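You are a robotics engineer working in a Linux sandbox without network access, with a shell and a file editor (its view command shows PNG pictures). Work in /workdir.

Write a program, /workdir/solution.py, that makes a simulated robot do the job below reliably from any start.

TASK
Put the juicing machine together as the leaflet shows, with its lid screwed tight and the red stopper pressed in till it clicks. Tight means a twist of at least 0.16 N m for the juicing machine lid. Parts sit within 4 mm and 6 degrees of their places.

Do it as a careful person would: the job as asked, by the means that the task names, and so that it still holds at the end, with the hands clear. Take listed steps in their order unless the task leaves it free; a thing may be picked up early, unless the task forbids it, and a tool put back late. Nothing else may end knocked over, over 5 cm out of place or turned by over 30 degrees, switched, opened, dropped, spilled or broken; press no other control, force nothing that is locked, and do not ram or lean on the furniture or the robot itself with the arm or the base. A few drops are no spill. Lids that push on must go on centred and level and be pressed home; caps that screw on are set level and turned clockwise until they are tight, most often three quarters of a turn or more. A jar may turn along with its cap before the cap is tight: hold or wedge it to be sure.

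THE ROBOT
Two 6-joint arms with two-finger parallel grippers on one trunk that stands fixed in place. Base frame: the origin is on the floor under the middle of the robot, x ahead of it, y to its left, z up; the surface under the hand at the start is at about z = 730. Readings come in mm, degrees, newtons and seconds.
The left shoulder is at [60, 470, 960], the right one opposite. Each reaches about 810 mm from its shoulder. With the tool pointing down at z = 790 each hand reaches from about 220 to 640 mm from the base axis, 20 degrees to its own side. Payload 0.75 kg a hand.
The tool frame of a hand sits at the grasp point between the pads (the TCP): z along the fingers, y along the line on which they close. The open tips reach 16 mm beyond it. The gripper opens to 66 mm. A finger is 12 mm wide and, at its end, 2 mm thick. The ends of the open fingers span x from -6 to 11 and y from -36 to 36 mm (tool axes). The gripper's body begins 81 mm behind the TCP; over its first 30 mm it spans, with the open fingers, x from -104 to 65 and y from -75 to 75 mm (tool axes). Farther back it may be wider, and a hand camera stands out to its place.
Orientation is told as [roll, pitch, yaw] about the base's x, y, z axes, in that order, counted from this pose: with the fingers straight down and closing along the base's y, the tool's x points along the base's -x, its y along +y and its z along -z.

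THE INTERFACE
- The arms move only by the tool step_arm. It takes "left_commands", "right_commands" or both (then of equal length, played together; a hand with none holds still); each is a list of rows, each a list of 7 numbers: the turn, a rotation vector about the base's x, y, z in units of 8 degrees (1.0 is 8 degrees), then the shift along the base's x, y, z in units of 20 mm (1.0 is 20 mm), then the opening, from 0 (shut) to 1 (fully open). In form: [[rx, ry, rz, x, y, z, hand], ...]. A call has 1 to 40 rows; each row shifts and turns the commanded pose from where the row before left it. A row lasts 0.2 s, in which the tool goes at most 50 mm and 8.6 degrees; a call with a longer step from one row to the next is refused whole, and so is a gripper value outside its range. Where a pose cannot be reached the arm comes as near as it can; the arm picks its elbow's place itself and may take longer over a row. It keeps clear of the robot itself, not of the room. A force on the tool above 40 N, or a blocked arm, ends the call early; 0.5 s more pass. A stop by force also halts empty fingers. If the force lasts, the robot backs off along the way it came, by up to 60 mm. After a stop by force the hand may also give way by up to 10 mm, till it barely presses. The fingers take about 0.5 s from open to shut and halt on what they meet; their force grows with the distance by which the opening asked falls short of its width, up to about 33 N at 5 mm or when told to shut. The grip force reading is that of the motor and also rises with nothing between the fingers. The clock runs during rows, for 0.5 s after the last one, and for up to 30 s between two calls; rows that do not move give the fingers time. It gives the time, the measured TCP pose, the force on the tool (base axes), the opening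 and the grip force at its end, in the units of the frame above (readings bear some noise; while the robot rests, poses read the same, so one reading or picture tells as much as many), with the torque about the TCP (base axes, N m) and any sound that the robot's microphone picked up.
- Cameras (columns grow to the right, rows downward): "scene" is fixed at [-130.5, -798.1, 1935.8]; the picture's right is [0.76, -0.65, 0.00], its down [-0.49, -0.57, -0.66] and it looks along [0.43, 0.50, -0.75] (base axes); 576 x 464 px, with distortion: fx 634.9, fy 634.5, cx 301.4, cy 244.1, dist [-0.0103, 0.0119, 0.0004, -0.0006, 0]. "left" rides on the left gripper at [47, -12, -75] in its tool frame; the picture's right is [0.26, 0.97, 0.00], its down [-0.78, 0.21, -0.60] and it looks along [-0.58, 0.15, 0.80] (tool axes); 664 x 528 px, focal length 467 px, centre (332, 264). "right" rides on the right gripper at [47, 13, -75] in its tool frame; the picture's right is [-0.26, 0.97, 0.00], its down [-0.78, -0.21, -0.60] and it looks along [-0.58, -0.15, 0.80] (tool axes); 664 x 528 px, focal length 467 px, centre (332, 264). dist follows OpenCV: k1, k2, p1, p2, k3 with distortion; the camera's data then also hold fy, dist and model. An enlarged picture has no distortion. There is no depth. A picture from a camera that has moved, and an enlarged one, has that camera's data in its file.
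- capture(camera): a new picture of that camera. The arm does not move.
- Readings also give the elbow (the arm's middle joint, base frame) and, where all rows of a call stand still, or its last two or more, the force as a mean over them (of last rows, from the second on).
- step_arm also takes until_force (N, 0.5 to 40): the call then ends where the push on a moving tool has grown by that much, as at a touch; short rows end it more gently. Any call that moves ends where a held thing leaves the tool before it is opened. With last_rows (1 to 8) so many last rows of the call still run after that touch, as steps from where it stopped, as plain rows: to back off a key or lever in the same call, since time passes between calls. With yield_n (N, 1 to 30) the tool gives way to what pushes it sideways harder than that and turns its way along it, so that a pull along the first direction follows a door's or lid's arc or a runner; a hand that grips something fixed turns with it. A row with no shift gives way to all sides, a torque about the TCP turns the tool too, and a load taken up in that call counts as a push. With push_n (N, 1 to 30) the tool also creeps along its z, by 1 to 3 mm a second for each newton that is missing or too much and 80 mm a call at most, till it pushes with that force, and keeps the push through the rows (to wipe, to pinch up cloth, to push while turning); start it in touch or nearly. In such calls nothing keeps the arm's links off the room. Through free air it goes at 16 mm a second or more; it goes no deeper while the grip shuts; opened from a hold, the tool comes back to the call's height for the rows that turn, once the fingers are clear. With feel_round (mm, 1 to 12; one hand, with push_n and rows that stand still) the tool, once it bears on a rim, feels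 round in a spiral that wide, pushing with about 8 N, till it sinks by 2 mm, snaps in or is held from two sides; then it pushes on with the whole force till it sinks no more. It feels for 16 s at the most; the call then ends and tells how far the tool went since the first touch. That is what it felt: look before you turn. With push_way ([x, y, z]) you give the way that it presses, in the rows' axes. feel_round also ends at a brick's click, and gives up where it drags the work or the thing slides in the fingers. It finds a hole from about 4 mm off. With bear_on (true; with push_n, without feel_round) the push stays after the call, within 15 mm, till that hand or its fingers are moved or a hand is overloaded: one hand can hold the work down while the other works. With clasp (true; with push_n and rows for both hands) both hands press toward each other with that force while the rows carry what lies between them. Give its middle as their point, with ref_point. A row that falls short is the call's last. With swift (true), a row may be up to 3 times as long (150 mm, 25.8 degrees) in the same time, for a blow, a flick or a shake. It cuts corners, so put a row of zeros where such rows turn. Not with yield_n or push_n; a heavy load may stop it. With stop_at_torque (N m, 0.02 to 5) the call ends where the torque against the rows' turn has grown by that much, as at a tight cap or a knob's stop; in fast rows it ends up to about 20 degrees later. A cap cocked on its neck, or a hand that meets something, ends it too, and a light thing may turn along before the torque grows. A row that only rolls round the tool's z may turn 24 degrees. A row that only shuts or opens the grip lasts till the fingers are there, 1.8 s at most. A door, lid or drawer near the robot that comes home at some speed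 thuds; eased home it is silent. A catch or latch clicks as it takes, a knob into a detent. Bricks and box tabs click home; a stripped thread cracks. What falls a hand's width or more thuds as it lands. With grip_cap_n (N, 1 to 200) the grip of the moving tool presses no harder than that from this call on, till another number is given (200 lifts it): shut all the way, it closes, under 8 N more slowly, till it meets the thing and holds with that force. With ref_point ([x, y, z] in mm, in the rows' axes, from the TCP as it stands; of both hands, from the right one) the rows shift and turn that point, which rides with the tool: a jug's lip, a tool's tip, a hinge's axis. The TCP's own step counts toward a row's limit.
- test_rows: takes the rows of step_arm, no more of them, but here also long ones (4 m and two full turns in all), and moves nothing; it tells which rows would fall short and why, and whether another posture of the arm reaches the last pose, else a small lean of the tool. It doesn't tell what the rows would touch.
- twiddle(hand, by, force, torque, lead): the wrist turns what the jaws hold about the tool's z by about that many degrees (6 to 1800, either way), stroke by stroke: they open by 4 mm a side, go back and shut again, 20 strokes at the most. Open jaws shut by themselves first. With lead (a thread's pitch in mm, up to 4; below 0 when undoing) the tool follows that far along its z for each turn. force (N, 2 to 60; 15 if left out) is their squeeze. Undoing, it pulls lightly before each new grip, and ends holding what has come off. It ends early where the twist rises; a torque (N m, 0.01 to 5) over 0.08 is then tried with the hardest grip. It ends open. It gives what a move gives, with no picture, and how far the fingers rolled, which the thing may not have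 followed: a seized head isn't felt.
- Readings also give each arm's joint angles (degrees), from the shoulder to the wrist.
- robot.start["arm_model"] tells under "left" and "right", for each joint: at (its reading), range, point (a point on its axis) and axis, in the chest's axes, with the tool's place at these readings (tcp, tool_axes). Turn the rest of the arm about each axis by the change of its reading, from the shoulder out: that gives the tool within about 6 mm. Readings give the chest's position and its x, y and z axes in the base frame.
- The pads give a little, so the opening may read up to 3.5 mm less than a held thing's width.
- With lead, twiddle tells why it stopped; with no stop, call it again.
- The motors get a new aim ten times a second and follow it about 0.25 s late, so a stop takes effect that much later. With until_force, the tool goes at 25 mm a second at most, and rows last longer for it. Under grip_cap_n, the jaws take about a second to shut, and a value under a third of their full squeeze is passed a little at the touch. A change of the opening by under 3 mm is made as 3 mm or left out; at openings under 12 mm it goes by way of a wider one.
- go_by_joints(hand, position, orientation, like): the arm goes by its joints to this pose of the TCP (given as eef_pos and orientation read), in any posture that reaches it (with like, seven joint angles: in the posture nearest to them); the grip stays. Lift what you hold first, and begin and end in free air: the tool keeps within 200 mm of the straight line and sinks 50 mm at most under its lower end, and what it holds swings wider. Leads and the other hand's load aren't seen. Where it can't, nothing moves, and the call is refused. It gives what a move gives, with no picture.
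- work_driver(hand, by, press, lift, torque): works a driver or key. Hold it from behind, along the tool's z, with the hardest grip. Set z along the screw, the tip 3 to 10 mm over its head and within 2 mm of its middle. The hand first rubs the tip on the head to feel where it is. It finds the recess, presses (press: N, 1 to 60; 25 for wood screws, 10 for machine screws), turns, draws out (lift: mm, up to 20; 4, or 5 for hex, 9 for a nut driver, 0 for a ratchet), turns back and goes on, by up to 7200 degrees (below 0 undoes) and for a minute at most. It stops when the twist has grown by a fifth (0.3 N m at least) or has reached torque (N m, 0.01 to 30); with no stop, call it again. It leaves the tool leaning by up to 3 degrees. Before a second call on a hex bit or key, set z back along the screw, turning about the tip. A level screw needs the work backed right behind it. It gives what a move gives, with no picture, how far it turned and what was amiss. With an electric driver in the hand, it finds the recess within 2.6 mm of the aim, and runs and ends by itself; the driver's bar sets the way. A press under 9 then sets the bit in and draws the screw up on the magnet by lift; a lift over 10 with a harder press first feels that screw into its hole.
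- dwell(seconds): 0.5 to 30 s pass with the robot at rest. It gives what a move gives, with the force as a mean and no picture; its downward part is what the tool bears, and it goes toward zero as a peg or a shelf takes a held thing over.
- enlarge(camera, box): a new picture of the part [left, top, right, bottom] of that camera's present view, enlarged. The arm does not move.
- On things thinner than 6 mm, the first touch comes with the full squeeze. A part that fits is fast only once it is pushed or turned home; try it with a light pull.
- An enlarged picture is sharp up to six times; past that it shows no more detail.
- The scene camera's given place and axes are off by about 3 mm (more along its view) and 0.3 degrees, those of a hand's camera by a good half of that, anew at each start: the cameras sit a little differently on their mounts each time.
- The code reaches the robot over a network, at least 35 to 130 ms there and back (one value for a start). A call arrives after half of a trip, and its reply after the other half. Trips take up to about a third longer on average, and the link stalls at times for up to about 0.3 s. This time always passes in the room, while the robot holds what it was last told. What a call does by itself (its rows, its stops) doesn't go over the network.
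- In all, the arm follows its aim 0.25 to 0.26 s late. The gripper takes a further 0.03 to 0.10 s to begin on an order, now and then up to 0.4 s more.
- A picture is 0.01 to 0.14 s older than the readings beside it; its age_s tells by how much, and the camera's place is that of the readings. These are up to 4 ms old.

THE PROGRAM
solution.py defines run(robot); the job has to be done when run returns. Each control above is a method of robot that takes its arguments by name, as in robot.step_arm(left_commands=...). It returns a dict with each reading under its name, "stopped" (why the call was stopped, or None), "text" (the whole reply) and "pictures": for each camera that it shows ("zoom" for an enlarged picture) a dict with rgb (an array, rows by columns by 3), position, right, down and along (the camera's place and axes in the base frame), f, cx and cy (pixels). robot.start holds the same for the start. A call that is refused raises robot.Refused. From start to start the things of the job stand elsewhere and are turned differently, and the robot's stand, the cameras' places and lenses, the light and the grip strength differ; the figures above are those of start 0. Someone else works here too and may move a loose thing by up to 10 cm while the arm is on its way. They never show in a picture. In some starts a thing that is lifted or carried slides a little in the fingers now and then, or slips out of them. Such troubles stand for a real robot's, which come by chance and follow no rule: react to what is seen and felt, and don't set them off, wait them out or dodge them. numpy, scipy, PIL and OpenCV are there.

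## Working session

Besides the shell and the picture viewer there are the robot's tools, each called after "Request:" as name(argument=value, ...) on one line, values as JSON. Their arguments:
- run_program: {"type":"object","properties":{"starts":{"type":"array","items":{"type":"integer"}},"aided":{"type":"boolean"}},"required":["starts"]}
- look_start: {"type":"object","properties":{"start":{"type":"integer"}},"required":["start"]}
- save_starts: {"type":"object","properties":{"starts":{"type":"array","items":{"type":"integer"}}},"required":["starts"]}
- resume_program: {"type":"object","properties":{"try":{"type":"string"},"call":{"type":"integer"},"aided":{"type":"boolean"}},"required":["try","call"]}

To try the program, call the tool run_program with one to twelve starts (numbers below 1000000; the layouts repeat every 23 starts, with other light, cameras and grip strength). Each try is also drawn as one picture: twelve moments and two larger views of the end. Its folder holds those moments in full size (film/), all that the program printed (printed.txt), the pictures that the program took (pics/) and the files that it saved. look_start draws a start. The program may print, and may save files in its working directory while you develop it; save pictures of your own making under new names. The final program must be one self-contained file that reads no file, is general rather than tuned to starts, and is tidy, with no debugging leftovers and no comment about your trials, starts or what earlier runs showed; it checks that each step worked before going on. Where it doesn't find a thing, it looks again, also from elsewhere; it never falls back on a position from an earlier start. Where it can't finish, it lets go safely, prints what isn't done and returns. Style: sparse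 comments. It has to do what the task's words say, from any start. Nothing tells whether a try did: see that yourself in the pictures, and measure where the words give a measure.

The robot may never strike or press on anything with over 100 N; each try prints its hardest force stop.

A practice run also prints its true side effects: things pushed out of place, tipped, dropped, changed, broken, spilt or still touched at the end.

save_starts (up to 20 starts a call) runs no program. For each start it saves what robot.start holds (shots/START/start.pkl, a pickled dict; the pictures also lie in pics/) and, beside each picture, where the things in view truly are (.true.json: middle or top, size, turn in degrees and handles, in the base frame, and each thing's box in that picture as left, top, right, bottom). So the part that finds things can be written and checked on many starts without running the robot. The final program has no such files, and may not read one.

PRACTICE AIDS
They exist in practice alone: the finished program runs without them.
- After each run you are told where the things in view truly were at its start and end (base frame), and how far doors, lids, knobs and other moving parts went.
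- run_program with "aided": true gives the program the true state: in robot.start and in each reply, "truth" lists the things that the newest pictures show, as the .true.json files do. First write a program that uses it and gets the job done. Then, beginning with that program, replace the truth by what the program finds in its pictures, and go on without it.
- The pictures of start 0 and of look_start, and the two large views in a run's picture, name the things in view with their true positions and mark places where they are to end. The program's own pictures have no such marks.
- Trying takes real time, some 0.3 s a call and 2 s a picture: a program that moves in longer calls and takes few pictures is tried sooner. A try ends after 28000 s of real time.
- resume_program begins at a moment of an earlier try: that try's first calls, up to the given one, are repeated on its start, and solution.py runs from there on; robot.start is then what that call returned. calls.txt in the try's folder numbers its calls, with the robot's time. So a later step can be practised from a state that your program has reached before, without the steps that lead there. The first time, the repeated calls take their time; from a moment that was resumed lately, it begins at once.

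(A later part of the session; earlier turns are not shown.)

```bash
cd /workdir && cat dev/p1_geometry.py dev/p2_shapes.py
```

```text
"""Assembles the juicing machine in the order of its leaflet.

Every part is a known shape whose edges are fitted to the pictures. One Kalman filter holds the
poses of all parts together with the errors of the two arms and of the cameras, so that each
picture, from whichever camera, tells where the hands and the parts really are.
Lengths are in mm; angles are in degrees, except in twists, which turn by radians.
"""
import cv2
import numpy as np
from scipy.sparse.csgraph import dijkstra
from scipy.spatial import ConvexHull, cKDTree
from scipy.spatial.transform import Rotation

TABLE, TRAY = 730.0, 735.0
UP = np.array([0.0, 0.0, 1.0])
DOWN_POSE = np.diag([-1.0, 1.0, -1.0])
DEG = np.pi / 180


# ---------------------------------------------------------------- geometry

def turn(vector):
    return Rotation.from_rotvec(vector).as_matrix()


def about(axis, angle):
    i, j = {"x": (1, 2), "y": (2, 0), "z": (0, 1)}[axis]
    cos, sin = np.cos(np.multiply(angle, DEG)), np.sin(np.multiply(angle, DEG))
    axes = np.tile(np.eye(3), np.shape(angle) + (1, 1))
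    axes[..., i, i], axes[..., i, j], axes[..., j, i], axes[..., j, j] = cos, -sin, sin, cos
    return axes


def frame(point=(0, 0, 0), axes=np.eye(3)):
    pose = np.tile(np.eye(4), np.broadcast_shapes(np.shape(point)[:-1], np.shape(axes)[:-2]) + (1, 1))
    pose[..., :3, :3], pose[..., :3, 3] = axes, point
    return pose


def spun(angle):
    return frame(axes=about("z", angle))


def inverse(pose):
    return np.linalg.inv(pose)


def carry(pose, points):
    return np.asarray(points, float) @ pose[:3, :3].T + pose[:3, 3]


def twisted(pose, twist):
    """The pose shifted by twist[:3] and turned about its own origin by twist[3:]."""
    return frame(pose[:3, 3] + twist[:3], turn(twist[3:]) @ pose[:3, :3])


def twist_between(start, end):
    spin = Rotation.from_matrix(end[:3, :3] @ start[:3, :3].T).as_rotvec()
    return np.r_[end[:3, 3] - start[:3, 3], spin]


def shifted(pose, by):
    return frame(pose[..., :3, 3] + by, pose[..., :3, :3])


def norm(vector):
    return float(np.linalg.norm(vector))


def unit(vector):
    return np.asarray(vector, float) / max(norm(vector), 1e-9)


def bearing(vector):
    return float(np.arctan2(vector[1], vector[0]) / DEG)


def wrapped(angle):
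    return (angle + 180) % 360 - 180


def tilt_of(pose):
    return float(np.arccos(np.clip(pose[2, 2], -1, 1)) / DEG)


def polar(radius, angle, z=0.0):
    return np.array([radius * np.cos(angle * DEG), radius * np.sin(angle * DEG), z])


def lever(offset):
    """Carries a twist over to a point that lies at this offset from its centre."""
    x, y, z = offset
    matrix = np.eye(6)
    matrix[:3, 3:] = [[0, z, -y], [-z, 0, x], [y, -x, 0]]
    return matrix


def both(axes):
    return np.kron(np.eye(2), axes)


def spread(mm, degrees):
    return np.r_[np.ones(3) * mm, np.ones(3) * np.multiply(degrees, DEG)]


class Lathe:
    """A surface of revolution about an upright axis, given by its (radius, height) profile."""

    def __init__(self, profile, at=(0, 0), opaque=True):
        self.profile = np.array(profile, float)
        self.at = np.r_[at[:2], 0.0]
        self.opaque = opaque

    def hides(self, eye, rays, ends):
        eye = eye - self.at
        (r0, z0), (r1, z1) = self.profile[:-1].T, self.profile[1:].T
        z1 = np.where(abs(z1 - z0) < 0.02, z0 + 0.02, z1)
        slope = (r1 - r0) / (z1 - z0)
        start, rate = r0 + slope * (eye[2] - z0), slope * rays[:, 2:]
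        a = (rays[:, :2] ** 2).sum(1)[:, None] - rate ** 2
        b = (rays[:, :2] @ eye[:2])[:, None] - start * rate
        square = b * b - a * (eye[:2] @ eye[:2] - start ** 2)
        root, a = np.sqrt(np.maximum(square, 0)), np.where(abs(a) < 1e-9, 1e-9, a)
        hit = np.zeros(len(rays), bool)
        for t in ((-b - root) / a, (-b + root) / a):
            z = eye[2] + t * rays[:, 2:]
            hit |= ((square > 0) & (t > 0) & (t < ends[:, None]) & ((z - z0) * (z - z1) <= 0)).any(1)
        return hit

    def skin(self, step):
        points = []
        for start, end in zip(self.profile[:-1], self.profile[1:]):
            for radius, z in np.linspace(start, end, int(norm(end - start) / step) + 2):
                angle = np.linspace(0, 2 * np.pi, int(2 * np.pi * radius / step) + 1, endpoint=False)
                points.append(np.stack([radius * np.cos(angle), radius * np.sin(angle), z + 0 * angle], 1))
        return np.concatenate(points) + self.at

    def corners(self):
        return np.array([polar(r, a, z) + self.at for r, z in self.profile for a in range(0, 360, 30)])


class Hull:
    """A convex solid."""

    def __init__(self, points, margin=0.0):
        self.points = np.array(points, float)
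        self.planes = np.unique(ConvexHull(self.points).equations.round(5), axis=0)
        self.margin = margin
        self.opaque = True

    def hides(self, eye, rays, ends):
        height = self.planes[:, :3] @ eye + self.planes[:, 3] - self.margin
        rate = rays @ self.planes[:, :3].T
        t = -height / np.where(abs(rate) < 1e-9, 1e-9, rate)
        enter = np.where(rate <= -1e-9, t, -np.inf).max(1)
        leave = np.where(rate > -1e-9, t, np.inf).min(1)
        return (enter < np.minimum(leave, ends)) & (enter > 0)

    def skin(self, step):
        points = []
        for corners in self.points[ConvexHull(self.points).simplices]:
            n = int(np.linalg.norm(corners - np.roll(corners, 1, 0), axis=1).max() / step) + 1
            points.append(np.array([(i, j, n - i - j) for i in range(n + 1) for j in range(n + 1 - i)]) / n @ corners)
        return np.concatenate(points)

    def corners(self):
        return self.points


def box(xs, ys, zs, angle=0.0):
    return np.array([[x, y, z] for x in xs for y in ys for z in zs], float) @ about("z", angle).T


def box_edges(xs, ys, zs, angle=0.0):
    points = box(xs, ys, zs, angle)
    pairs = [(0, 4), (1, 5), (2, 6), (3, 7), (4, 5), (6, 7), (4, 6), (5, 7)]
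    return [points[list(pair)] for pair in pairs]


class Shape:
    """Solids, and the edges that show in pictures: rings, straight lines and outlines of cones.

    A ring is (radius, height[, x, y[, from angle, to angle]]), a cone (r0, z0, r1, z1[, x, y]).
    """

    def __init__(self, solids, rings=(), cones=(), lines=()):
        self.solids = solids
        self.rings = [tuple(ring) + (0, 0, 0, 360)[len(ring) - 2:] for ring in rings]
        self.cones = [tuple(cone) + (0, 0)[len(cone) - 4:] for cone in cones]
        self.lines = [np.array(line[i:i + 2], float) for line in lines for i in range(len(line) - 1)]
        self.corners = np.concatenate([solid.corners() for solid in solids])
        self.middle = (self.corners.min(0) + self.corners.max(0)) / 2
        self.size = np.linalg.norm(self.corners - self.middle, axis=1).max()
        self.height = self.corners[:, 2].max()
        self.radius = np.hypot(*self.corners[:, :2].T).max()
        self.skins = {}

    def edges(self, eye, step):
        """Points about one step apart on all edges seen from the eye, with tangents and edge numbers."""
        pieces = []
        for radius, z, x, y, first, last in self.rings:
            count = max(int((last - first) * DEG * radius / step), int((last - first) / 24), 2)
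            angle = (first + (np.arange(count) + 0.5) / count * (last - first)) * DEG
            cos, sin = np.cos(angle), np.sin(angle)
            pieces.append((np.stack([x + radius * cos, y + radius * sin, z + 0 * cos], 1),
                           np.stack([-sin, cos, 0 * cos], 1)))
        lines = list(self.lines)
        for r0, z0, r1, z1, x, y in self.cones:
            away = eye[:2] - (x, y)
            ratio = (r0 + (r1 - r0) / (z1 - z0) * (eye[2] - z0)) / max(norm(away), 1e-6)
            for side in (-1, 1):
                angle = bearing(away) + side * np.arccos(np.clip(ratio, -1, 1)) / DEG
                ends = np.array([polar(r0, angle, z0), polar(r1, angle, z1)]) + (x, y, 0)
                lines.append(ends if abs(ratio) < 0.97 else ends[[0, 0]])
        for start, end in lines:
            count = int(norm(end - start) / step)
            along = (np.arange(count)[:, None] + 0.5) / max(count, 1)
            pieces.append((start + along * (end - start), np.tile(unit(end - start), (count, 1))))
        numbers = np.concatenate([np.full(len(piece[0]), i) for i, piece in enumerate(pieces)])
        return np.concatenate([p[0] for p in pieces]), np.concatenate([p[1] for p in pieces]), numbers

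    def hides(self, pose, eye, points, slack=2.5):
        """Which of the points this shape hides from the eye."""
        back = inverse(pose)
        eye = carry(back, eye)
        rays = carry(back, points) - eye
        length = np.linalg.norm(rays, axis=1)
        along = np.clip(rays @ (self.middle - eye) / length ** 2, 0, 1)
        near = np.linalg.norm(eye + along[:, None] * rays - self.middle, axis=1) < self.size + 5
        hidden = np.zeros(len(points), bool)
        if near.any():
            for solid in self.solids:
                if solid.opaque:
                    hidden[near] |= solid.hides(eye, rays[near], 1 - slack / length[near])
        return hidden

    def skin(self, step):
        """Points about one step apart all over the surface."""
        if step not in self.skins:
            points = np.concatenate([solid.skin(step) for solid in self.solids])
            self.skins[step] = points[np.unique(np.round(points / (0.8 * step)), axis=0, return_index=True)[1]]
        return self.skins[step]
# ---------------------------------------------------------------- the parts

DECK = 140.0
JUICE_SIDE, PULP_SIDE = 215.0, 145.0
SPOUT_RADIUS, SPOUT_TOP = 109.5, 24.0
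RING_RADIUS, PLATE_TOP = 125.3, 11.0


def tray_shape():
    solids, lines = [Hull(box((-174, 174), (-159, 159), (0, 4.5)))], []
    for angle, half, side in ((0, 175, 140), (90, 160, 155), (180, 175, 140), (270, 160, 155)):
        solids.append(Hull(box((half - 2.7, half - 0.3), (-side - 10, side + 10), (0, 8.7), angle)))
        lines += [box([half - inset], (-side, side), [z], angle) for inset, z in ((0, 9), (3, 9), (0, 0.5))]
    return Shape(solids, lines=lines)


def base_shape():
    half = [(-153, 105), (-148, 117), (-136, 121.6), (-55, 121.6), (58.3, 62.8), (71, 47), (76.5, 22)]
    outline = half + [(x, -y) for x, y in half[::-1]]
    seats = [tuple(polar(RING_RADIUS, side)[:2]) for side in (JUICE_SIDE, PULP_SIDE)]
    solids = [Hull([(x, y, z) for x, y in outline for z in (0, 10)]),
              Lathe([(66, 10), (69.4, 22), (69.4, DECK), (9.6, DECK), (9.6, 156), (7.3, 157), (7.3, 183), (0, 186)]),
              Lathe([(69.4, DECK), (69.4, 156), (65, 156), (65, DECK)])]
    solids += [Lathe([(42.5, 10), (42.5, 15), (39, 15), (39, 10)], at) for at in seats]
    rings = [(69.6, 128.6), (7.7, 183.2), (10, 155.7)]
    rings += [(r, 156.1, 0, 0, *span) for r in (65.0, 69.5) for span in ((-132, 132), (158, 202))]
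    rings += [(r, z, *at) for at in seats for r, z in ((42.4, 14.7), (39.4, 14.3))]
    lines = [[(x, y, z) for x, y in outline + outline[:1]] for z in (3.7, 9.8)]
    return Shape(solids, rings, [(71, 40, 70.8, 120), (7.6, 158, 7.6, 182), (10, 143, 10, 155)], lines)


def bowl_shape():
    pulp, juice = ((62, 115), (-10.5, 10.5), (1.2, 21.5), PULP_SIDE), ((62, 99), (-10.5, 10.5), (1.2, 16.5), JUICE_SIDE)
    x, y, _ = polar(SPOUT_RADIUS, JUICE_SIDE)
    solids = [Lathe([(15.5, 0), (62.5, 0), (64.5, 85), (61.5, 85), (59, 5), (15.5, 5), (15.5, 0)], opaque=False),
              Hull(box(*pulp)), Hull(box(*juice)),
              Lathe([(7, 0), (11.5, 0), (11.5, SPOUT_TOP), (7, SPOUT_TOP), (7, 0)], (x, y))]
    rings = [(64.7, 84.7), (61.5, 85), (62.3, 0.8), (58.5, 5.3), (15.5, 2.7),
             (11.6, 24.2, x, y), (7.2, 24.1, x, y), (11.2, -0.5, x, y)]
    return Shape(solids, rings, [(62.5, 0, 64.5, 85), (11.5, 0, 11.5, 23, x, y)], box_edges(*pulp) + box_edges(*juice))


def cage_shape():
    hoops = [Lathe([(53, 52.5), (57.7, 52.5), (57.7, 62), (53, 61), (53, 52.5)]),
             Lathe([(47, 0), (55.7, 1), (55.7, 8), (47, 8), (47, 0)])]
    bars = Lathe([(54, 8), (56, 53)], opaque=False)
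    rings = [(57.8, 62), (53, 60.8), (53.2, 52.5), (57.5, 52.3), (55.8, 8), (47, 8), (55.5, 1.6), (47.2, 0.3)]
    return Shape(hoops + [bars], rings)


CUP_PROFILE = [(0, 0), (36.5, 0), (43, 95), (40, 95), (33.7, 4), (0, 4)]
SHAPES = {
    "base": base_shape(),
    "beaker": Shape([Lathe(CUP_PROFILE, opaque=False)],
                    [(43, 95), (40, 95), (41.8, 72), (40.5, 51.8), (39, 29.8), (36.4, 0), (33.9, 4.5)],
                    [(36.5, 0, 43, 95)]),
    "cup": Shape([Lathe(CUP_PROFILE)], [(42.9, 95), (40, 95), (36.5, 0.5)], [(36.3, 0, 42.8, 95)]),
    "sieve": Shape([Lathe([(0, 0), (25, 0), (38, 17), (38.5, 26.5), (46, 26.5), (46, 31), (35.5, 31), (34, 18),
                           (23.5, 2.5), (0, 2.5)])],
                   [(46, 31), (35.5, 31.1), (45.8, 26.6), (34, 18), (38, 17), (25, 0)], [(25, 0, 37, 16)]),
    "bowl": bowl_shape(),
    "seal": Shape([Lathe([(10.5, 1.5), (15, 0), (15, 5), (18.6, 5), (19, 19), (10.5, 19), (10.5, 1.5)])],
                  [(19, 19), (10.5, 19.1), (18.6, 5), (10.7, 1.7)], [(18.8, 5, 19, 19)]),
    "cage": cage_shape(),
    "strainer": Shape([Lathe([(30, 0), (39, 1), (39, 8), (50.5, 67.5), (59, 67.5), (59.3, 74), (48.8, 74),
                              (47.5, 65.5), (37, 8), (30, 8), (30, 0)])],
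                      [(59.3, 74), (48.8, 74), (58.8, 67.5), (47.5, 65.5), (38.7, 7.5), (39.2, 1.4)],
                      [(39.4, 8, 50.4, 67)]),
    "auger": Shape([Lathe([(0, 0), (26.4, 0), (33, 30), (34, 49.6), (20, 57.4), (10.8, 57.4), (10.7, 78), (0, 80)])],
                   [(10.7, 78), (10.9, 57.4), (34, 49.7), (27, 0.3)], [(10.9, 58, 10.9, 78)]),
    "lid": Shape([Lathe([(66, 0), (70.3, 0), (70.3, 15), (60, 14.8), (66, 0)]),
                  Lathe([(60, 14.8), (27, 15.5), (27, 81), (24, 81), (24, 12)], opaque=False)],
                 [(70.2, 15), (60, 14.8), (69.8, -0.5), (26.8, 79.8), (24, 80), (27, 15.5)], [(27, 15, 27, 80)]),
    "hopper": Shape([Lathe([(27.8, 1), (31.3, 0), (31, 17), (54.6, 43), (53, 44), (28, 18), (23, 17.5), (23, 14),
                            (28, 14), (27.8, 1)])],
                    [(54.6, 43.3), (22.8, 17.5), (31.4, 0.2), (27.8, 1)], [(31.3, 0, 31, 16), (30.6, 17, 54.5, 43)]),
    "pusher": Shape([Lathe([(0, 0), (21.3, 1), (21.3, 52), (27.6, 52), (28, 55.8), (14, 56.8), (16.8, 84.3),
                            (13, 89.7), (0, 90)])],
                    [(27.8, 56.2), (27.5, 51.5), (16.8, 84.3), (13, 89.7), (14, 56.8), (21.8, 1.8)],
                    [(21.3, 2, 21.3, 52), (14, 57, 16.9, 84)]),
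    "stopper": Shape([Lathe([(0, 0), (6.6, 0), (6.6, 14), (10.8, 14), (10.8, 30), (9, 32), (0, 32)])],
                     [(6.6, 0.4), (10.9, 14.1), (10.4, 31.4)], [(6.7, 1, 6.7, 14), (10.9, 14, 10.9, 30)]),
    "tray": tray_shape(),
}


def finger_shape(side):
    sections = [(16, -6, 7, 0, 2.5), (-40, -23, 24, 5, 24), (-50, -27, 28, 6, 26), (-71, -20, 20, 7, 26)]
    return Shape([Hull([(x, side * y, z) for z, x0, x1, y0, y1 in sections for x in (x0, x1) for y in (y0, y1)], 2.0)])


FINGERS = {side: finger_shape(side) for side in (-1, 1)}
PALM = Shape([Hull(box((-22, 30), (-75, 75), (-100, -71)), 2.0), Hull(box((-42, 28), (-32, 32), (-215, -100)), 2.0),
              Hull(box((-118, -42), (-24, 24), (-152, -108)), 2.0)])
LINK = Shape([Hull(box((-28, 28), (-32, 32), (-20, 320)))])
```

```bash
cd /workdir && cat dev/p3_vision.py dev/p4_world.py
```

```text
# ---------------------------------------------------------------- pictures

class Picture:
    """A picture with its edge maps. Its pose has x to the right, y down and z along the view."""
    BINS = 8

    def __init__(self, data):
        self.f, self.centre = float(data["f"]), np.array([data["cx"], data["cy"]]) - 0.5
        axes = np.stack([data["right"], data["down"], data["along"]], 1)
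        self.pose = frame(data["position"], Rotation.from_matrix(axes).as_matrix())
        self.rgb = np.ascontiguousarray(data["rgb"][..., :3])
        if data.get("dist") is not None:
            lens = np.array([[self.f, 0, self.centre[0]], [0, data.get("fy", self.f), self.centre[1]], [0, 0, 1]])
            plain = np.array([[self.f, 0, self.centre[0]], [0, self.f, self.centre[1]], [0, 0, 1]])
            self.rgb = cv2.undistort(self.rgb, lens, np.array(data["dist"], float), None, plain)
        self.size = np.array(self.rgb.shape[1::-1])
        level = cv2.GaussianBlur(np.log(self.rgb.astype(np.float32) + 25), (0, 0), 1.0)
        gx, gy = (cv2.Sobel(level, -1, i, 1 - i, scale=1 / 8) for i in (1, 0))
        self.tensor = np.dstack([(gx * gx).sum(2), (gx * gy).sum(2), (gy * gy).sum(2)])
        self.grain = max(float(np.sqrt(np.median(self.tensor[..., 0] + self.tensor[..., 2]))), 0.004)
        self.ridges, self.maps = None, {}

    def project(self, pose, points):
        local = (points - pose[:3, 3]) @ pose[:3, :3]
        depth = np.maximum(local[..., 2], 1e-3)
        return self.centre + self.f * local[..., :2] / depth[..., None], local[..., 2]

    def rays(self, pose, pixels):
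        flat = (np.asarray(pixels, float) - self.centre) / self.f
        return np.concatenate([flat, np.ones(flat.shape[:-1] + (1,))], -1) @ pose[:3, :3].T

    def inside(self, pixels, border=4):
        return ((pixels > border) & (pixels < self.size - 1 - border)).all(-1)

    def quality(self, strength):
        over = np.maximum(strength - 1.2 * self.grain, 0)
        return over / (over + 2.0 * self.grain)

    def crossings(self, pixels, normals, reach):
        """Offsets and qualities of the edges that cross each normal."""
        offsets = np.arange(-reach - 1, reach + 1.1, 1.0)
        along = normals[:, ::-1] * (1, -1)
        tensor = 0
        for slide in (-1.5, 0, 1.5):
            at = ((pixels + slide * along)[:, None] + offsets[:, None] * normals[:, None]).astype(np.float32)
            tensor = tensor + cv2.remap(self.tensor, at[..., 0], at[..., 1], cv2.INTER_LINEAR) / 3
        nx, ny = normals[:, :1], normals[:, 1:]
        across = tensor[..., 0] * nx * nx + 2 * tensor[..., 1] * nx * ny + tensor[..., 2] * ny * ny
        strength = np.sqrt(np.maximum(across - 4 * (tensor[..., 0] + tensor[..., 2] - across), 0))
        before, here, after = strength[:, :-2], strength[:, 1:-1], strength[:, 2:]
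        peak = (here >= before) & (here > after)
        fine = (after - before) / np.maximum(4 * here - 2 * before - 2 * after, 1e-9)
        quality = self.quality(here) * peak
        best = np.argsort(-quality, axis=1)[:, :4]
        return np.take_along_axis(offsets[1:-1] + fine * peak, best, 1), np.take_along_axis(quality, best, 1)

    def edge_map(self, blur):
        """For each direction, how near each pixel is to an edge; texture counts for little."""
        if self.ridges is None:
            xx, xy, yy = np.moveaxis(self.tensor, 2, 0)
            angle = 0.5 * np.arctan2(2 * xy, xx - yy)
            strength = np.sqrt(np.hypot(xx - yy, 2 * xy))
            rows, columns = np.indices(strength.shape, np.float32)
            dx, dy = np.cos(angle), np.sin(angle)
            thin = np.ones(strength.shape, bool)
            for way in (-1, 1):
                thin &= strength >= cv2.remap(strength, columns + way * dx, rows + way * dy, cv2.INTER_LINEAR)
            weight, place = self.quality(strength) * thin, angle / np.pi * self.BINS
            half = self.BINS / 2
            self.ridges = [weight * np.clip(1.6 - abs((place - k + half) % self.BINS - half) * 1.2, 0, 1)
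                           for k in range(self.BINS)]
        if blur not in self.maps:
            maps = np.array([cv2.GaussianBlur(ridge, (0, 0), blur) for ridge in self.ridges]) * (blur * 2.5)
            maps = np.minimum(maps, 1.0)
            maps -= maps.mean(0)
            maps[:, [0, -1]] = maps[:, :, [0, -1]] = 0
            self.maps[blur] = maps
        return self.maps[blur]

    def match(self, pixels, normals, blur):
        """Edge evidence at the pixels (any leading axes) for edges with these normals."""
        maps = self.edge_map(blur)
        bins = np.round(np.arctan2(normals[..., 1], normals[..., 0]) / np.pi * self.BINS).astype(np.int32) % self.BINS
        x = np.clip(pixels[..., 0] + 0.5, 0, self.size[0] - 1).astype(np.int32)
        y = np.clip(pixels[..., 1] + 0.5, 0, self.size[1] - 1).astype(np.int32)
        return maps.ravel()[(bins * self.size[1] + y) * self.size[0] + x]


class Edges:
    """The visible edge points of some bodies in one picture, and how they move with each body."""

    def __init__(self, picture, eye, bodies, screens, spacing=5.0, border=4):
        rows = []
        for owner, (shape, pose) in enumerate(bodies):
            middle = carry(pose, shape.middle)
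            away = norm(middle - eye[:3, 3])
            pixel, depth = picture.project(eye, middle)
            if away > 2 * shape.size and (depth < 0 or not picture.inside(pixel, -2 * picture.f * shape.size / depth)):
                continue
            step = max(spacing * max(away, 100) / picture.f, 0.8)
            points, tangents, numbers = shape.edges(carry(inverse(pose), eye[:3, 3]), step)
            rows.append(np.c_[carry(pose, points), tangents @ pose[:3, :3].T, np.full(len(points), owner), numbers,
                              np.full(len(points), step), np.tile(pose[:3, 3], (len(points), 1))])
        rows = np.concatenate(rows) if rows else np.zeros((0, 12))
        pixels, depth = picture.project(eye, rows[:, :3])
        rows = rows[(depth > 30) & picture.inside(pixels, border)]
        for shape, pose in screens:
            if len(rows):
                rows = rows[~shape.hides(pose, eye[:3, 3], rows[:, :3])]
        self.points, self.owner, self.number = rows[:, :3], rows[:, 6].astype(int), rows[:, 7].astype(int)
        self.pixels, self.depth = picture.project(eye, self.points)
        flat = (self.pixels - picture.centre) / picture.f
        slope = (eye[:3, :2].T - flat[:, :, None] * eye[:3, 2]) * (picture.f / self.depth)[:, None, None]
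        tangents = np.einsum("nij,nj->ni", slope, rows[:, 3:6])
        length = np.linalg.norm(tangents, axis=1) + 1e-9
        self.normals = tangents[:, ::-1] * (1, -1) / length[:, None]
        self.scale = picture.f / self.depth
        self.length = rows[:, 8] * length / self.scale
        self.by_body = np.concatenate([slope, np.cross((self.points - rows[:, 9:])[:, None], slope)], 2)
        self.by_eye = -np.concatenate([slope, np.cross((self.points - eye[:3, 3])[:, None], slope)], 2)


def search(picture, edges, motion, rng, keep=6):
    """Likely values of unit-normal unknowns that shift the edge points by motion (points, 2, unknowns)."""
    chosen = rng.permutation(len(motion))[:450]
    pixels, normals = edges.pixels[chosen].astype(np.float32), edges.normals[chosen]
    flat = motion[chosen].reshape(2 * len(chosen), -1)
    _, sizes, ways = np.linalg.svd(flat / np.sqrt(len(chosen)), full_matrices=False)
    ways, sizes = ways[sizes > 0.25], sizes[sizes > 0.25]
    if not len(sizes) or sizes[0] < 1.2:
        return [np.zeros(motion.shape[2])]
    shift = (flat @ ways.T).T.astype(np.float32)
    count = 4000 if sizes[0] > 12 else 700
    tries = rng.normal(size=(count, len(sizes))) * np.where(sizes > 0.2 * sizes[0], 1.2, 0.5)
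    tries[0] = 0
    for blur in [6, 6, 3, 3, 1.5, 1.5, 1.5][0 if sizes[0] > 12 else 2 if sizes[0] > 4 else 4:]:
        at = pixels + (tries.astype(np.float32) @ shift).reshape(len(tries), -1, 2)
        score = picture.match(at, normals, blur).mean(1) - 0.002 * (tries ** 2).sum(1)
        best = []
        for i in np.argsort(-score)[:300]:
            if all(norm((tries[i] - other) * sizes) > 1.5 * blur for other in best):
                best.append(tries[i])
                if len(best) == 12:
                    break
        best = np.array(best)
        parents = best[(len(best) * rng.random(600) ** 2).astype(int)]
        tries = np.r_[best, parents + rng.normal(size=parents.shape) * np.minimum(0.45 * blur / sizes, 0.5)]
    return [np.zeros(motion.shape[2])] + list(best[:keep] @ ways)


def settle(picture, edges, motion, start, prior, widths=(2.0, 1.4, 1.0, 0.8), reach=6):
    """Fits the edge points to the picture's edges, from this start, against a unit-normal prior at `prior`.

    Returns the unknowns, their information matrix, each point's support and the fit's merit.
    """
    rate = np.einsum("ni,nik->nk", edges.normals, motion)
    offsets, quality = picture.crossings(edges.pixels + motion @ start, edges.normals, reach)
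    offsets = offsets + (rate @ start)[:, None]
    # The points of an edge share the model's error, so a whole edge counts as a few readings at most.
    edge = edges.owner * 100 + edges.number
    stretch = np.maximum(np.bincount(edge, edges.length)[edge] / 3, 15)
    noise = (0.3 ** 2 + (0.3 * edges.scale) ** 2) * np.maximum(stretch / np.maximum(edges.length, 0.05), 1)
    values = start
    for width in np.repeat(widths, 2):
        width = np.hypot(width, 0.22 * edges.scale)[:, None]
        weights = quality * np.exp(-0.5 * ((offsets - (rate @ values)[:, None]) / width) ** 2)
        share = weights / (weights.sum(1, keepdims=True) + 0.2)
        information = np.eye(len(start)) + rate.T @ (rate * (share.sum(1) / noise)[:, None])
        values = np.linalg.solve(information, prior + rate.T @ ((share * offsets).sum(1) / noise))
    support = weights.max(1)
    merit = (support * np.minimum(edges.length * edges.scale, 8)).sum() / 12 - 0.5 * norm(values - prior) ** 2
    return values, information, support, merit
# ---------------------------------------------------------------- what is where

UPPER_ARM, FOREARM, WRIST = 305.9, 300.0, 200.0
JOINT_RANGE = np.array([(-170, 170), (-85, 78), (19, 160), (-168, 168), (20, 122), (-171, 171)])
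FULL_GAP = 66.0
STRAY = spread(1.3, 0.25)
SEEN = 0.25


class Body:
    """A thing or camera with an estimated pose. Its six unknowns are a twist in its parent's axes."""

    def __init__(self, world, name, shape=None):
        self.name, self.shape = name, shape
        self.unknowns = world.allot(self, 6)
        self.parent = self.local = None
        self.vague = False

    @property
    def pose(self):
        return self.parent.pose @ self.local if self.parent else self.local

    @property
    def place(self):
        return self.pose[:3, 3]

    def slope(self):
        """How the pose in the room moves with the unknowns of the whole world."""
        if not self.parent:
            return self.unknowns
        above = self.parent.pose
        return both(above[:3, :3]) @ self.unknowns + lever(self.place - above[:3, 3]) @ self.parent.slope()

    def absorb(self, change):
        if self.local is not None:
            self.local = twisted(self.local, self.unknowns @ change)


class Arm:
    """An arm whose joints are off their readings by fixed angles, and whose hand strays a little besides."""

    def __init__(self, world, name, side):
        self.name, self.side = name, side
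        self.shoulder = np.array([60.0, 470.0 * side, 960.0])
        self.unknowns = world.allot(self, 12)
        self.offsets, self.stray, self.lag = np.zeros((3, 6))
        self.read = self.pose = self.load = None
        self.gap, self.opening = FULL_GAP, 1.0

    def joints(self, poses):
        wrist = poses[..., :3, 3] - WRIST * poses[..., :3, 2] - self.shoulder
        cos = ((wrist ** 2).sum(-1) - UPPER_ARM ** 2 - FOREARM ** 2) / (2 * UPPER_ARM * FOREARM)
        bend = np.arccos(np.clip(cos, -1, 1))
        lift = np.arctan2(np.hypot(wrist[..., 0], wrist[..., 1]), wrist[..., 2]) \
            - np.arctan2(FOREARM * np.sin(bend), UPPER_ARM + FOREARM * np.cos(bend))
        waist = np.arctan2(wrist[..., 1], wrist[..., 0])
        rest = about("y", -(lift + bend) / DEG) @ about("z", -waist / DEG) @ poses[..., :3, :3]
        return np.stack([waist, lift, bend, np.arctan2(rest[..., 1, 2], rest[..., 0, 2]),
                         np.arccos(np.clip(rest[..., 2, 2], -1, 1)),
                         np.arctan2(rest[..., 2, 1], -rest[..., 2, 0])], -1) / DEG

    def chain(self, joints):
        """The frames after each of the six joints; the last one is the tool's."""
        frames, pose = [], frame(self.shoulder)
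        for i, length in enumerate((0, 0, UPPER_ARM, 0, FOREARM, WRIST)):
            pose = pose @ frame((0, 0, length), about("zyyzyz"[i], joints[..., i]))
            frames.append(pose)
        return frames

    def refresh(self):
        self.frames = self.chain(self.joints(self.read) + self.offsets)
        self.pose = twisted(self.frames[5], self.stray)
        self.place = self.pose[:3, 3]

    def reading_for(self, pose):
        return self.chain(self.joints(twisted(pose, -self.stray)) - self.offsets)[5]

    def slack(self, poses):
        """Degrees left to the nearest joint limit; below zero the pose is out of reach."""
        joints = self.joints(poses) - self.offsets
        return np.minimum(joints - JOINT_RANGE[:, 0], JOINT_RANGE[:, 1] - joints).min(-1)

    def jacobian(self):
        axes = np.array([pose[:3, i] for pose, i in zip(self.frames, (2, 1, 1, 2, 1, 2))])
        arms = self.place - np.array([pose[:3, 3] for pose in self.frames])
        return np.r_[np.cross(axes, arms).T, axes.T] * DEG

    def slope(self):
        return np.c_[self.jacobian(), np.eye(6)] @ self.unknowns

    def absorb(self, change):
        change = self.unknowns @ change
        self.offsets, self.stray = self.offsets + change[:6], self.stray + change[6:]
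        self.refresh()

    def solids(self, pose=None):
        pose, frames = (self.pose, self.frames) if pose is None else (pose, self.chain(self.joints(pose)))
        fingers = [(shape, pose @ frame((0, side * self.gap / 2, 0))) for side, shape in FINGERS.items()]
        return fingers + [(PALM, pose), (LINK, frames[3]), (LINK, frames[1])]


class World:
    """The Kalman filter over arms, cameras and things, and the looks that feed it."""
    UNKNOWNS = 2 * 12 + (3 + len(SHAPES) + 1) * 6

    def __init__(self, robot):
        self.robot, self.rng = robot, np.random.default_rng(0)
        self.members, self.used = [], 0
        self.covariance = np.zeros((self.UNKNOWNS, self.UNKNOWNS))
        self.arms = {name: Arm(self, name, side) for name, side in (("left", 1), ("right", -1))}
        self.things = {name: Body(self, name, shape) for name, shape in SHAPES.items() if name != "tray"}
        self.things.update({name: Body(self, name, SHAPES["tray"]) for name in ("left tray", "right tray")})
        self.cameras = {name: Body(self, name) for name in ("scene", "left", "right")}
        self.lenses = {name: Picture(robot.start["pictures"][name]) for name in self.cameras}
        self.note(robot.start)
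        self.put(self.cameras["scene"], self.lenses["scene"].pose, np.r_[3, 3, 6, np.full(3, 0.3 * DEG)])
        for name, arm in self.arms.items():
            self.add_noise(arm.unknowns.T, np.r_[1.2, 1.0, 1.2, 2.6, 2.0, 3.5, STRAY])
            mount = arm.pose @ inverse(arm.read) @ self.lenses[name].pose
            self.put(self.cameras[name], mount, np.r_[1.5, 1.5, 3, np.full(3, 0.17 * DEG)], arm)
        self.mounts = {name: camera.local for name, camera in self.cameras.items()}

    def allot(self, member, count):
        self.members.append(member)
        self.used += count
        return np.eye(self.UNKNOWNS)[self.used - count:self.used]

    def other(self, arm):
        return next(other for other in self.arms.values() if other is not arm)

    def add_noise(self, ways, sigma):
        self.covariance += (ways * sigma) @ (ways * sigma).T

    def absorb(self, change):
        for member in self.members:
            member.absorb(change)

    def note(self, reply):
        for name, arm in self.arms.items():
            if name + "_eef_pos" in reply:
                axes = Rotation.from_euler("xyz", reply[name + "_orientation"], degrees=True).as_matrix()
                arm.gap, arm.force = reply[name + "_finger_gap"], np.array(reply[name + "_force"])
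                self.moved(arm, frame(reply[name + "_eef_pos"], axes @ DOWN_POSE))

    def moved(self, arm, read):
        if arm.read is not None:
            way = norm(twist_between(arm.read, read) / spread(200, 50))
            kept = np.exp(-way)
            fading = np.eye(self.UNKNOWNS) - (1 - kept) * arm.unknowns[6:].T @ arm.unknowns[6:]
            self.covariance = fading @ self.covariance @ fading.T
            self.add_noise(arm.unknowns.T, np.r_[np.full(6, 0.03 * np.sqrt(way)), STRAY * np.sqrt(1 - kept ** 2)])
            arm.stray = arm.stray * kept
        arm.read = read
        arm.refresh()

    def put(self, body, pose, sigma, parent=None):
        """Starts the estimate of a body afresh."""
        body.parent, body.local = parent, inverse(parent.pose) @ pose if parent else pose
        others = np.eye(self.UNKNOWNS) - body.unknowns.T @ body.unknowns
        self.covariance = others @ self.covariance @ others
        self.loosen(body, sigma)

    def loosen(self, body, sigma, pivot=None):
        """Adds doubt in the axes and about the origin of the pivot, a pose in the body's parent."""
        pivot = body.local if pivot is None else pivot
        body.vague = body.vague or max(sigma[:3]) >= 1
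        self.add_noise(body.unknowns.T @ lever(body.local[:3, 3] - pivot[:3, 3]) @ both(pivot[:3, :3]), sigma)

    def relative_slope(self, body, other):
        if not other:
            return body.slope()
        return both(other.pose[:3, :3]).T @ (body.slope() - lever(body.place - other.place) @ other.slope())

    def attach(self, body, parent):
        """From now on the body rides with the parent; None is the room."""
        pose, slope = body.pose, self.relative_slope(body, parent)
        change = np.eye(self.UNKNOWNS) + body.unknowns.T @ (slope - body.unknowns)
        self.covariance = change @ self.covariance @ change.T
        body.parent, body.local = parent, inverse(parent.pose) @ pose if parent else pose

    def doubt(self, body, other):
        slope = self.relative_slope(body, other)
        return np.sqrt(np.diag(slope @ self.covariance @ slope.T))

    def observe(self, slope, misfit, sigma):
        cross = self.covariance @ slope.T
        gain = cross @ np.linalg.inv(slope @ cross + np.diag(np.square(sigma)))
        self.covariance -= gain @ cross.T
        self.absorb(gain @ misfit)

    def known(self):
        return [body for body in self.things.values() if body.local is not None]

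    def screens(self):
        return [(body.shape, body.pose) for body in self.known()] + sum((a.solids() for a in self.arms.values()), [])

    def shoot(self, name, point=None, width=None):
        """A new picture; with a point, enlarged until it is that wide there."""
        lens, reply = self.lenses[name], None
        if point is not None:
            pixel, depth = lens.project(self.cameras[name].pose, point)
            half = lens.size / 2 * np.clip(width * lens.f / max(depth, 1) / lens.size[1], 1 / 6, 1)
            if half[0] < 0.4 * lens.size[0]:
                pixel = np.clip(pixel, half, lens.size - half)
                reply = self.robot.enlarge(camera=name, box=[int(v) for v in np.r_[pixel - half, pixel + half]])
        picture = Picture(reply["pictures"]["zoom"] if reply else self.robot.capture(camera=name)["pictures"][name])
        picture.camera = self.cameras[name]
        if name in self.arms:
            self.moved(self.arms[name], picture.pose @ inverse(self.mounts[name]))
        return picture

    def edges(self, picture, bodies):
        edges = Edges(picture, picture.camera.pose, [(body.shape, body.pose) for body in bodies], self.screens())
        motion = edges.by_eye @ picture.camera.slope()
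        for owner, body in enumerate(bodies):
            mine = edges.owner == owner
            motion[mine] += edges.by_body[mine] @ body.slope()
        return edges, motion

    def fit(self, picture, bodies):
        """Updates the filter from the edges of these bodies. Returns the share found for each that should show."""
        edges, motion = self.edges(picture, bodies)
        missed = {body: 0.0 for i, body in enumerate(bodies) if (edges.owner == i).sum() >= 12}
        if not missed:
            return {}
        scale = np.sqrt(np.abs(np.diag(self.covariance))) + 1e-5
        sizes, ways = np.linalg.eigh(self.covariance / np.outer(scale, scale))
        root = scale[:, None] * ways * np.sqrt(np.maximum(sizes, 0))
        flat = motion.reshape(-1, self.UNKNOWNS) @ root
        sizes, ways = np.linalg.eigh(flat.T @ flat)
        root = root @ ways[:, sizes > min(0.01, sizes.max() / 2)]
        motion, zero = motion @ root, np.zeros(root.shape[1])
        fits = sorted((settle(picture, edges, motion, start, zero)
                       for start in search(picture, edges, motion, self.rng)), key=lambda fit: -fit[3])
        values, information, support, merit = fits[0]
        rate = np.einsum("ni,nik->nk", edges.normals, motion)
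        rival = max([fit[3] for fit in fits if np.sqrt(np.mean((rate @ (fit[0] - values)) ** 2)) > 3], default=-9)
        if support.mean() < 0.2 or merit < 3 or merit - rival < 0.1 * merit + 1:
            return missed
        self.absorb(root @ values)
        while np.abs(motion @ values).max() > 12 and information is not None:
            edges, motion = self.edges(picture, bodies)
            motion, zero = motion @ root, zero - values
            values, information, support, merit = settle(picture, edges, motion, 0 * zero, zero, (3, 2, 1.4, 1, 0.8), 8)
            self.absorb(root @ values)
        self.covariance -= root @ (np.eye(len(values)) - np.linalg.inv(information)) @ root.T
        return {body: support[edges.owner == i].mean() for i, body in enumerate(bodies) if (edges.owner == i).sum() >= 12}

    def look(self, name, point=None, width=None):
        """Takes a picture and fits it: first all well-known things together, then the vague ones singly."""
        self.picture = self.shoot(name, point, width)
        for body in self.known():
            self.loosen(body, spread(0.04, (0.02, 0.02, 0)))
        vague = sorted((body for body in self.known() if body.vague), key=lambda body: -body.shape.size)
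        found = self.fit(self.picture, [body for body in self.known() if not body.vague])
        for body in vague:
            found.update(self.fit(self.picture, [body]))
            body.vague = found.get(body, 0) < SEEN
        return found
```

```bash
cd /workdir && cat dev/p6_find.py dev/devlib.py dev/L.sh
```

```text
# ---------------------------------------------------------------- finding things

# Colours as log green, log red over green and log green over blue.
PAINT = {"beaker": (5.1, -0.08, 0.0), "cup": (4.2, -0.05, -0.02), "sieve": (4.8, 0.6, 0.7), "bowl": (4.7, -0.13, -0.03),
         "seal": (4.8, 0.6, 0.7), "cage": (4.85, -0.37, 0.5), "strainer": (4.3, -0.04, -0.02), "auger": (4.3, 0.31, 0.26),
         "lid": (4.6, -0.1, -0.03), "hopper": (5.25, 0.0, 0.06), "pusher": (4.15, -0.03, -0.01),
         "stopper": (4.15, 1.1, 0.03), "left tray": (4.85, -0.28, 0.0), "right tray": (4.85, -0.28, 0.0)}
LYING = frame((-16, 0, 11), about("y", 90))
KEYED = ("base", "bowl", "left tray", "right tray")


class View:
    """A picture kept together with the pose that its camera had beside an anchor, a thing at rest."""

    def __init__(self, world, picture, anchor):
        self.picture, self.anchor = picture, anchor
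        self.local = inverse(anchor.pose) @ picture.camera.pose
        level = np.log(cv2.blur(picture.rgb, (3, 3)).astype(np.float32) + 12)
        self.tint = np.dstack([level[..., 1], level[..., 0] - level[..., 1], level[..., 1] - level[..., 2]])
        cells = np.moveaxis(np.indices(picture.size // 8 + 1), 0, 2).reshape(-1, 2) * 8 + 4
        far = self.eye[:3, 3] + 3000 * picture.rays(self.eye, cells)
        hidden = np.any([shape.hides(pose, self.eye[:3, 3], far)
                         for arm in world.arms.values() for shape, pose in arm.solids()], axis=0)
        self.free = ~hidden.reshape(picture.size // 8 + 1)

    @property
    def eye(self):
        return self.anchor.pose @ self.local

    def sample(self, poses, points):
        pixels, depth = self.picture.project(self.eye, points @ poses[:, :3, :3].transpose(0, 2, 1) + poses[:, None, :3, 3])
        whole = np.clip(pixels, 0, self.picture.size - 1).astype(np.int32)
        return pixels, whole, self.picture.inside(pixels) & (depth > 40) & self.free[whole[..., 0] // 8, whole[..., 1] // 8]

    def evidence(self, body, poses, coarse):
        """How well the body would explain the picture at each pose, and how much of it would show."""
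        shape, rng = body.shape, np.random.default_rng(0)
        score, shown = np.zeros((2, len(poses)))
        middles, depth = self.picture.project(self.eye, poses[:, :3, :3] @ shape.middle + poses[:, :3, 3])
        chosen = (depth > 60) & self.picture.inside(middles, -40)
        if not chosen.any():
            return score, shown
        poses = poses[chosen]
        eyes = np.einsum("nji,nj->ni", poses[:, :3, :3], self.eye[:3, 3] - poses[:, :3, 3])
        if body.name not in KEYED:
            poses = poses @ spun(np.arctan2(eyes[:, 1], eyes[:, 0]) / DEG)
            eyes = np.c_[np.hypot(eyes[:, 0], eyes[:, 1]), 0 * eyes[:, 0], eyes[:, 2]]
        eye = np.median(eyes, axis=0)
        points, tangents, _ = shape.edges(eye, shape.size / 20)
        seen = rng.permutation(np.flatnonzero(~shape.hides(frame(), eye, points)))[:50 if coarse else 250]
        pixels, _, free = self.sample(poses, points[seen])
        along = self.sample(poses, points[seen] + tangents[seen])[0] - pixels
        blur = (3 if self.picture.f / np.median(depth[chosen]) < 1.3 else 6) if coarse else 1.5
        edge = self.picture.match(pixels, along[..., ::-1] * (1, -1), blur) * (blur / 1.5) ** 0.5
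        score[chosen], shown[chosen] = (edge * free).mean(1), free.mean(1)
        if body.name in PAINT:
            points = rng.permutation(shape.skin(SKIN_STEP))[:120]
            _, whole, free = self.sample(poses, points[~shape.hides(frame(), eye, points)][:16 if coarse else 60])
            tolerance = np.r_[0.45, 0.09 + 0.2 * np.abs(PAINT[body.name][1:])]
            off = ((self.tint[whole[..., 1], whole[..., 0]] - PAINT[body.name]) / tolerance) ** 2
            weight = {"stopper": 1.5, "seal": 0.6}.get(body.name, 0.3)
            score[chosen] += weight * ((np.exp(-0.5 * off.sum(2)) - 0.3) * free).mean(1)
        return score, shown


def floor_under(world, points):
    height = np.full(len(points), TABLE)
    for tray in (world.things["left tray"], world.things["right tray"]):
        if tray.local is not None:
            height[(np.abs(carry(inverse(tray.pose), points)[:, :2]) < (172, 157)).all(1)] = TRAY
    return height


def grid(xs, ys, step, turns=(0,)):
    return np.stack(np.meshgrid(np.arange(*xs, step), np.arange(*ys, step), turns), 3).reshape(-1, 3)


def likeliest(world, body, views, xs, ys):
    """The resting pose within these bounds that best explains the views, its score and the next best one's."""
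    large = body.name == "base" or "tray" in body.name
    rounds = {"stopper": [(6, 3, range(0, 360, 15)), (3, 1, (-8, -4, 0, 4, 8))],
              "bowl": [(6, 1.5, [0]), (0, 1, range(0, 360, 2)), (2, 1, (-2, -1, 0, 1, 2))]
              }.get(body.name, [(6, 2, range(-4, 5)), (2, 1, (-0.5, 0, 0.5))] if large else [(6, 1.5, [0])])

    def rate(spots, coarse):
        points = spots * (1, 1, 0)
        points[:, 2] = TABLE if large else floor_under(world, points)
        poses = frame(points, about("z", spots[:, 2])) @ (LYING if body.name == "stopper" else frame())
        score, shown = np.sum([view.evidence(body, poses, coarse) for view in views], axis=0)
        return score / (shown + 0.6), poses

    spots = grid(xs, ys, 6.0, (-6, -3, 0, 3, 6)) if large else grid(xs, ys, 5.0)
    for other in world.known():
        if other is not body and "tray" not in other.name and not other.parent and not large:
            local = carry(inverse(other.pose), spots * (1, 1, 0) + (0, 0, TRAY))
            taken = np.linalg.norm(local - other.shape.middle * UP * (other.name == "stopper"), axis=1) \
                < min(other.shape.radius, 60)
            if other.name == "base":
                taken |= (np.abs(local[:, :2] + (90, 0)) < (60, 115)).all(1)
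            spots = spots[~taken]
    rough, results = rate(spots, True)[0], []
    for _ in range(3):
        spot = spots[rough.argmax()]
        rough[np.linalg.norm((spots - spot)[:, :2], axis=1) < 20] = -1
        for reach, step, turns in rounds:
            near = spot + grid((-reach, reach + 0.1), (-reach, reach + 0.1), step, turns)
            scores, poses = rate(near, False)
            spot = near[scores.argmax()]
        results.append((scores.max(), poses[scores.argmax()]))
    score, pose = max(results, key=lambda result: result[0])
    return pose, score, max([s for s, p in results if norm(p[:3, 3] - pose[:3, 3]) > 25], default=0)
"""loads the parts of the solution into one namespace for offline work"""
import glob,os,pickle,sys,time
HERE=os.path.dirname(os.path.abspath(__file__))
for _f in sorted(glob.glob(HERE+'/p[0-9]_*.py')): exec(compile(open(_f).read(),_f,'exec'),globals())
cv2.setNumThreads(1)
np.set_printoptions(precision=2,suppress=True,linewidth=170)
NAMES={'juicing machine base':'base','pulp cup':'cup','juice beaker':'beaker','froth sieve':'sieve','juicing bowl':'bowl','shaft seal':'seal','wiper cage':'cage','strainer basket':'strainer','juicing auger':'auger','feed hopper':'hopper','food pusher':'pusher','juicing machine lid':'lid','spout stopper':'stopper','juicing machine fittings tray':'trayR','juicing machine parts tray':'trayL'}
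OFFS={'base':(37.5,0,0),'bowl':(18.7,0,0)}
def true_pose(t):
    n=NAMES[t['name']]; R=about('z',t['yaw']+90)
    z=t['foot_top_z'][0]
    if z==735: z=TRAY
    return frame(np.array([*t['centre'][:2],z])+R@OFFS.get(n,(0,0,0)),R)
def shape_of(n): return SHAPES['tray' if n.startswith('tray') else n]
def read_pose(r,h): return frame(r[h+'_eef_pos'],Rotation.from_euler('xyz',r[h+'_orientation'],degrees=True).as_matrix()@DOWN_POSE)
def load(d,c):
    c=dict(c); c['rgb']=cv2.imread(d+'/'+c['file'])[...,::-1]; return Picture(c)
def draw(pic,E,sup=None,s=1,gamma=.7):
    im=(255*(pic.rgb[...,::-1]/255.)**gamma).astype(np.uint8); im=cv2.resize(im,None,fx=s,fy=s,interpolation=cv2.INTER_CUBIC)
    for i,u in enumerate(E.pixels):
        q=1 if sup is None else min(1,sup[i]*2)
        cv2.circle(im,tuple(np.round(((u+.5)*s-.5)*16).astype(int)),12,(0,int(255*q),255 if q<.6 else 0),-1,cv2.LINE_AA,4)
    return im
def tile(ims,cols,f='/tmp/a.png',s=1):
    h=max(i.shape[0] for i in ims); w=max(i.shape[1] for i in ims); rows=(len(ims)+cols-1)//cols
    W=np.zeros((h*rows,w*cols,3),np.uint8)
    for j,i in enumerate(ims): W[j//cols*h:j//cols*h+i.shape[0],j%cols*w:j%cols*w+i.shape[1]]=i
    cv2.imwrite(f,cv2.resize(W,None,fx=s,fy=s,interpolation=cv2.INTER_AREA))
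#!/bin/bash
# L.sh run_start [from pattern] [lines] : log without looks
sed -n "/${2:-SURVEY}/,\$p" /workdir/runs/$1/log.txt | grep -v -E "${4:- look |CHECKPOINT|jaws|WATCH|APPROACH|INSPECT|PICK|harness.py|r=f\(s|\^\^}" | sed 's/  */ /g;s/array//g;s/\[ /[/g' | cut -c1-190 | head -${3:-80}
```

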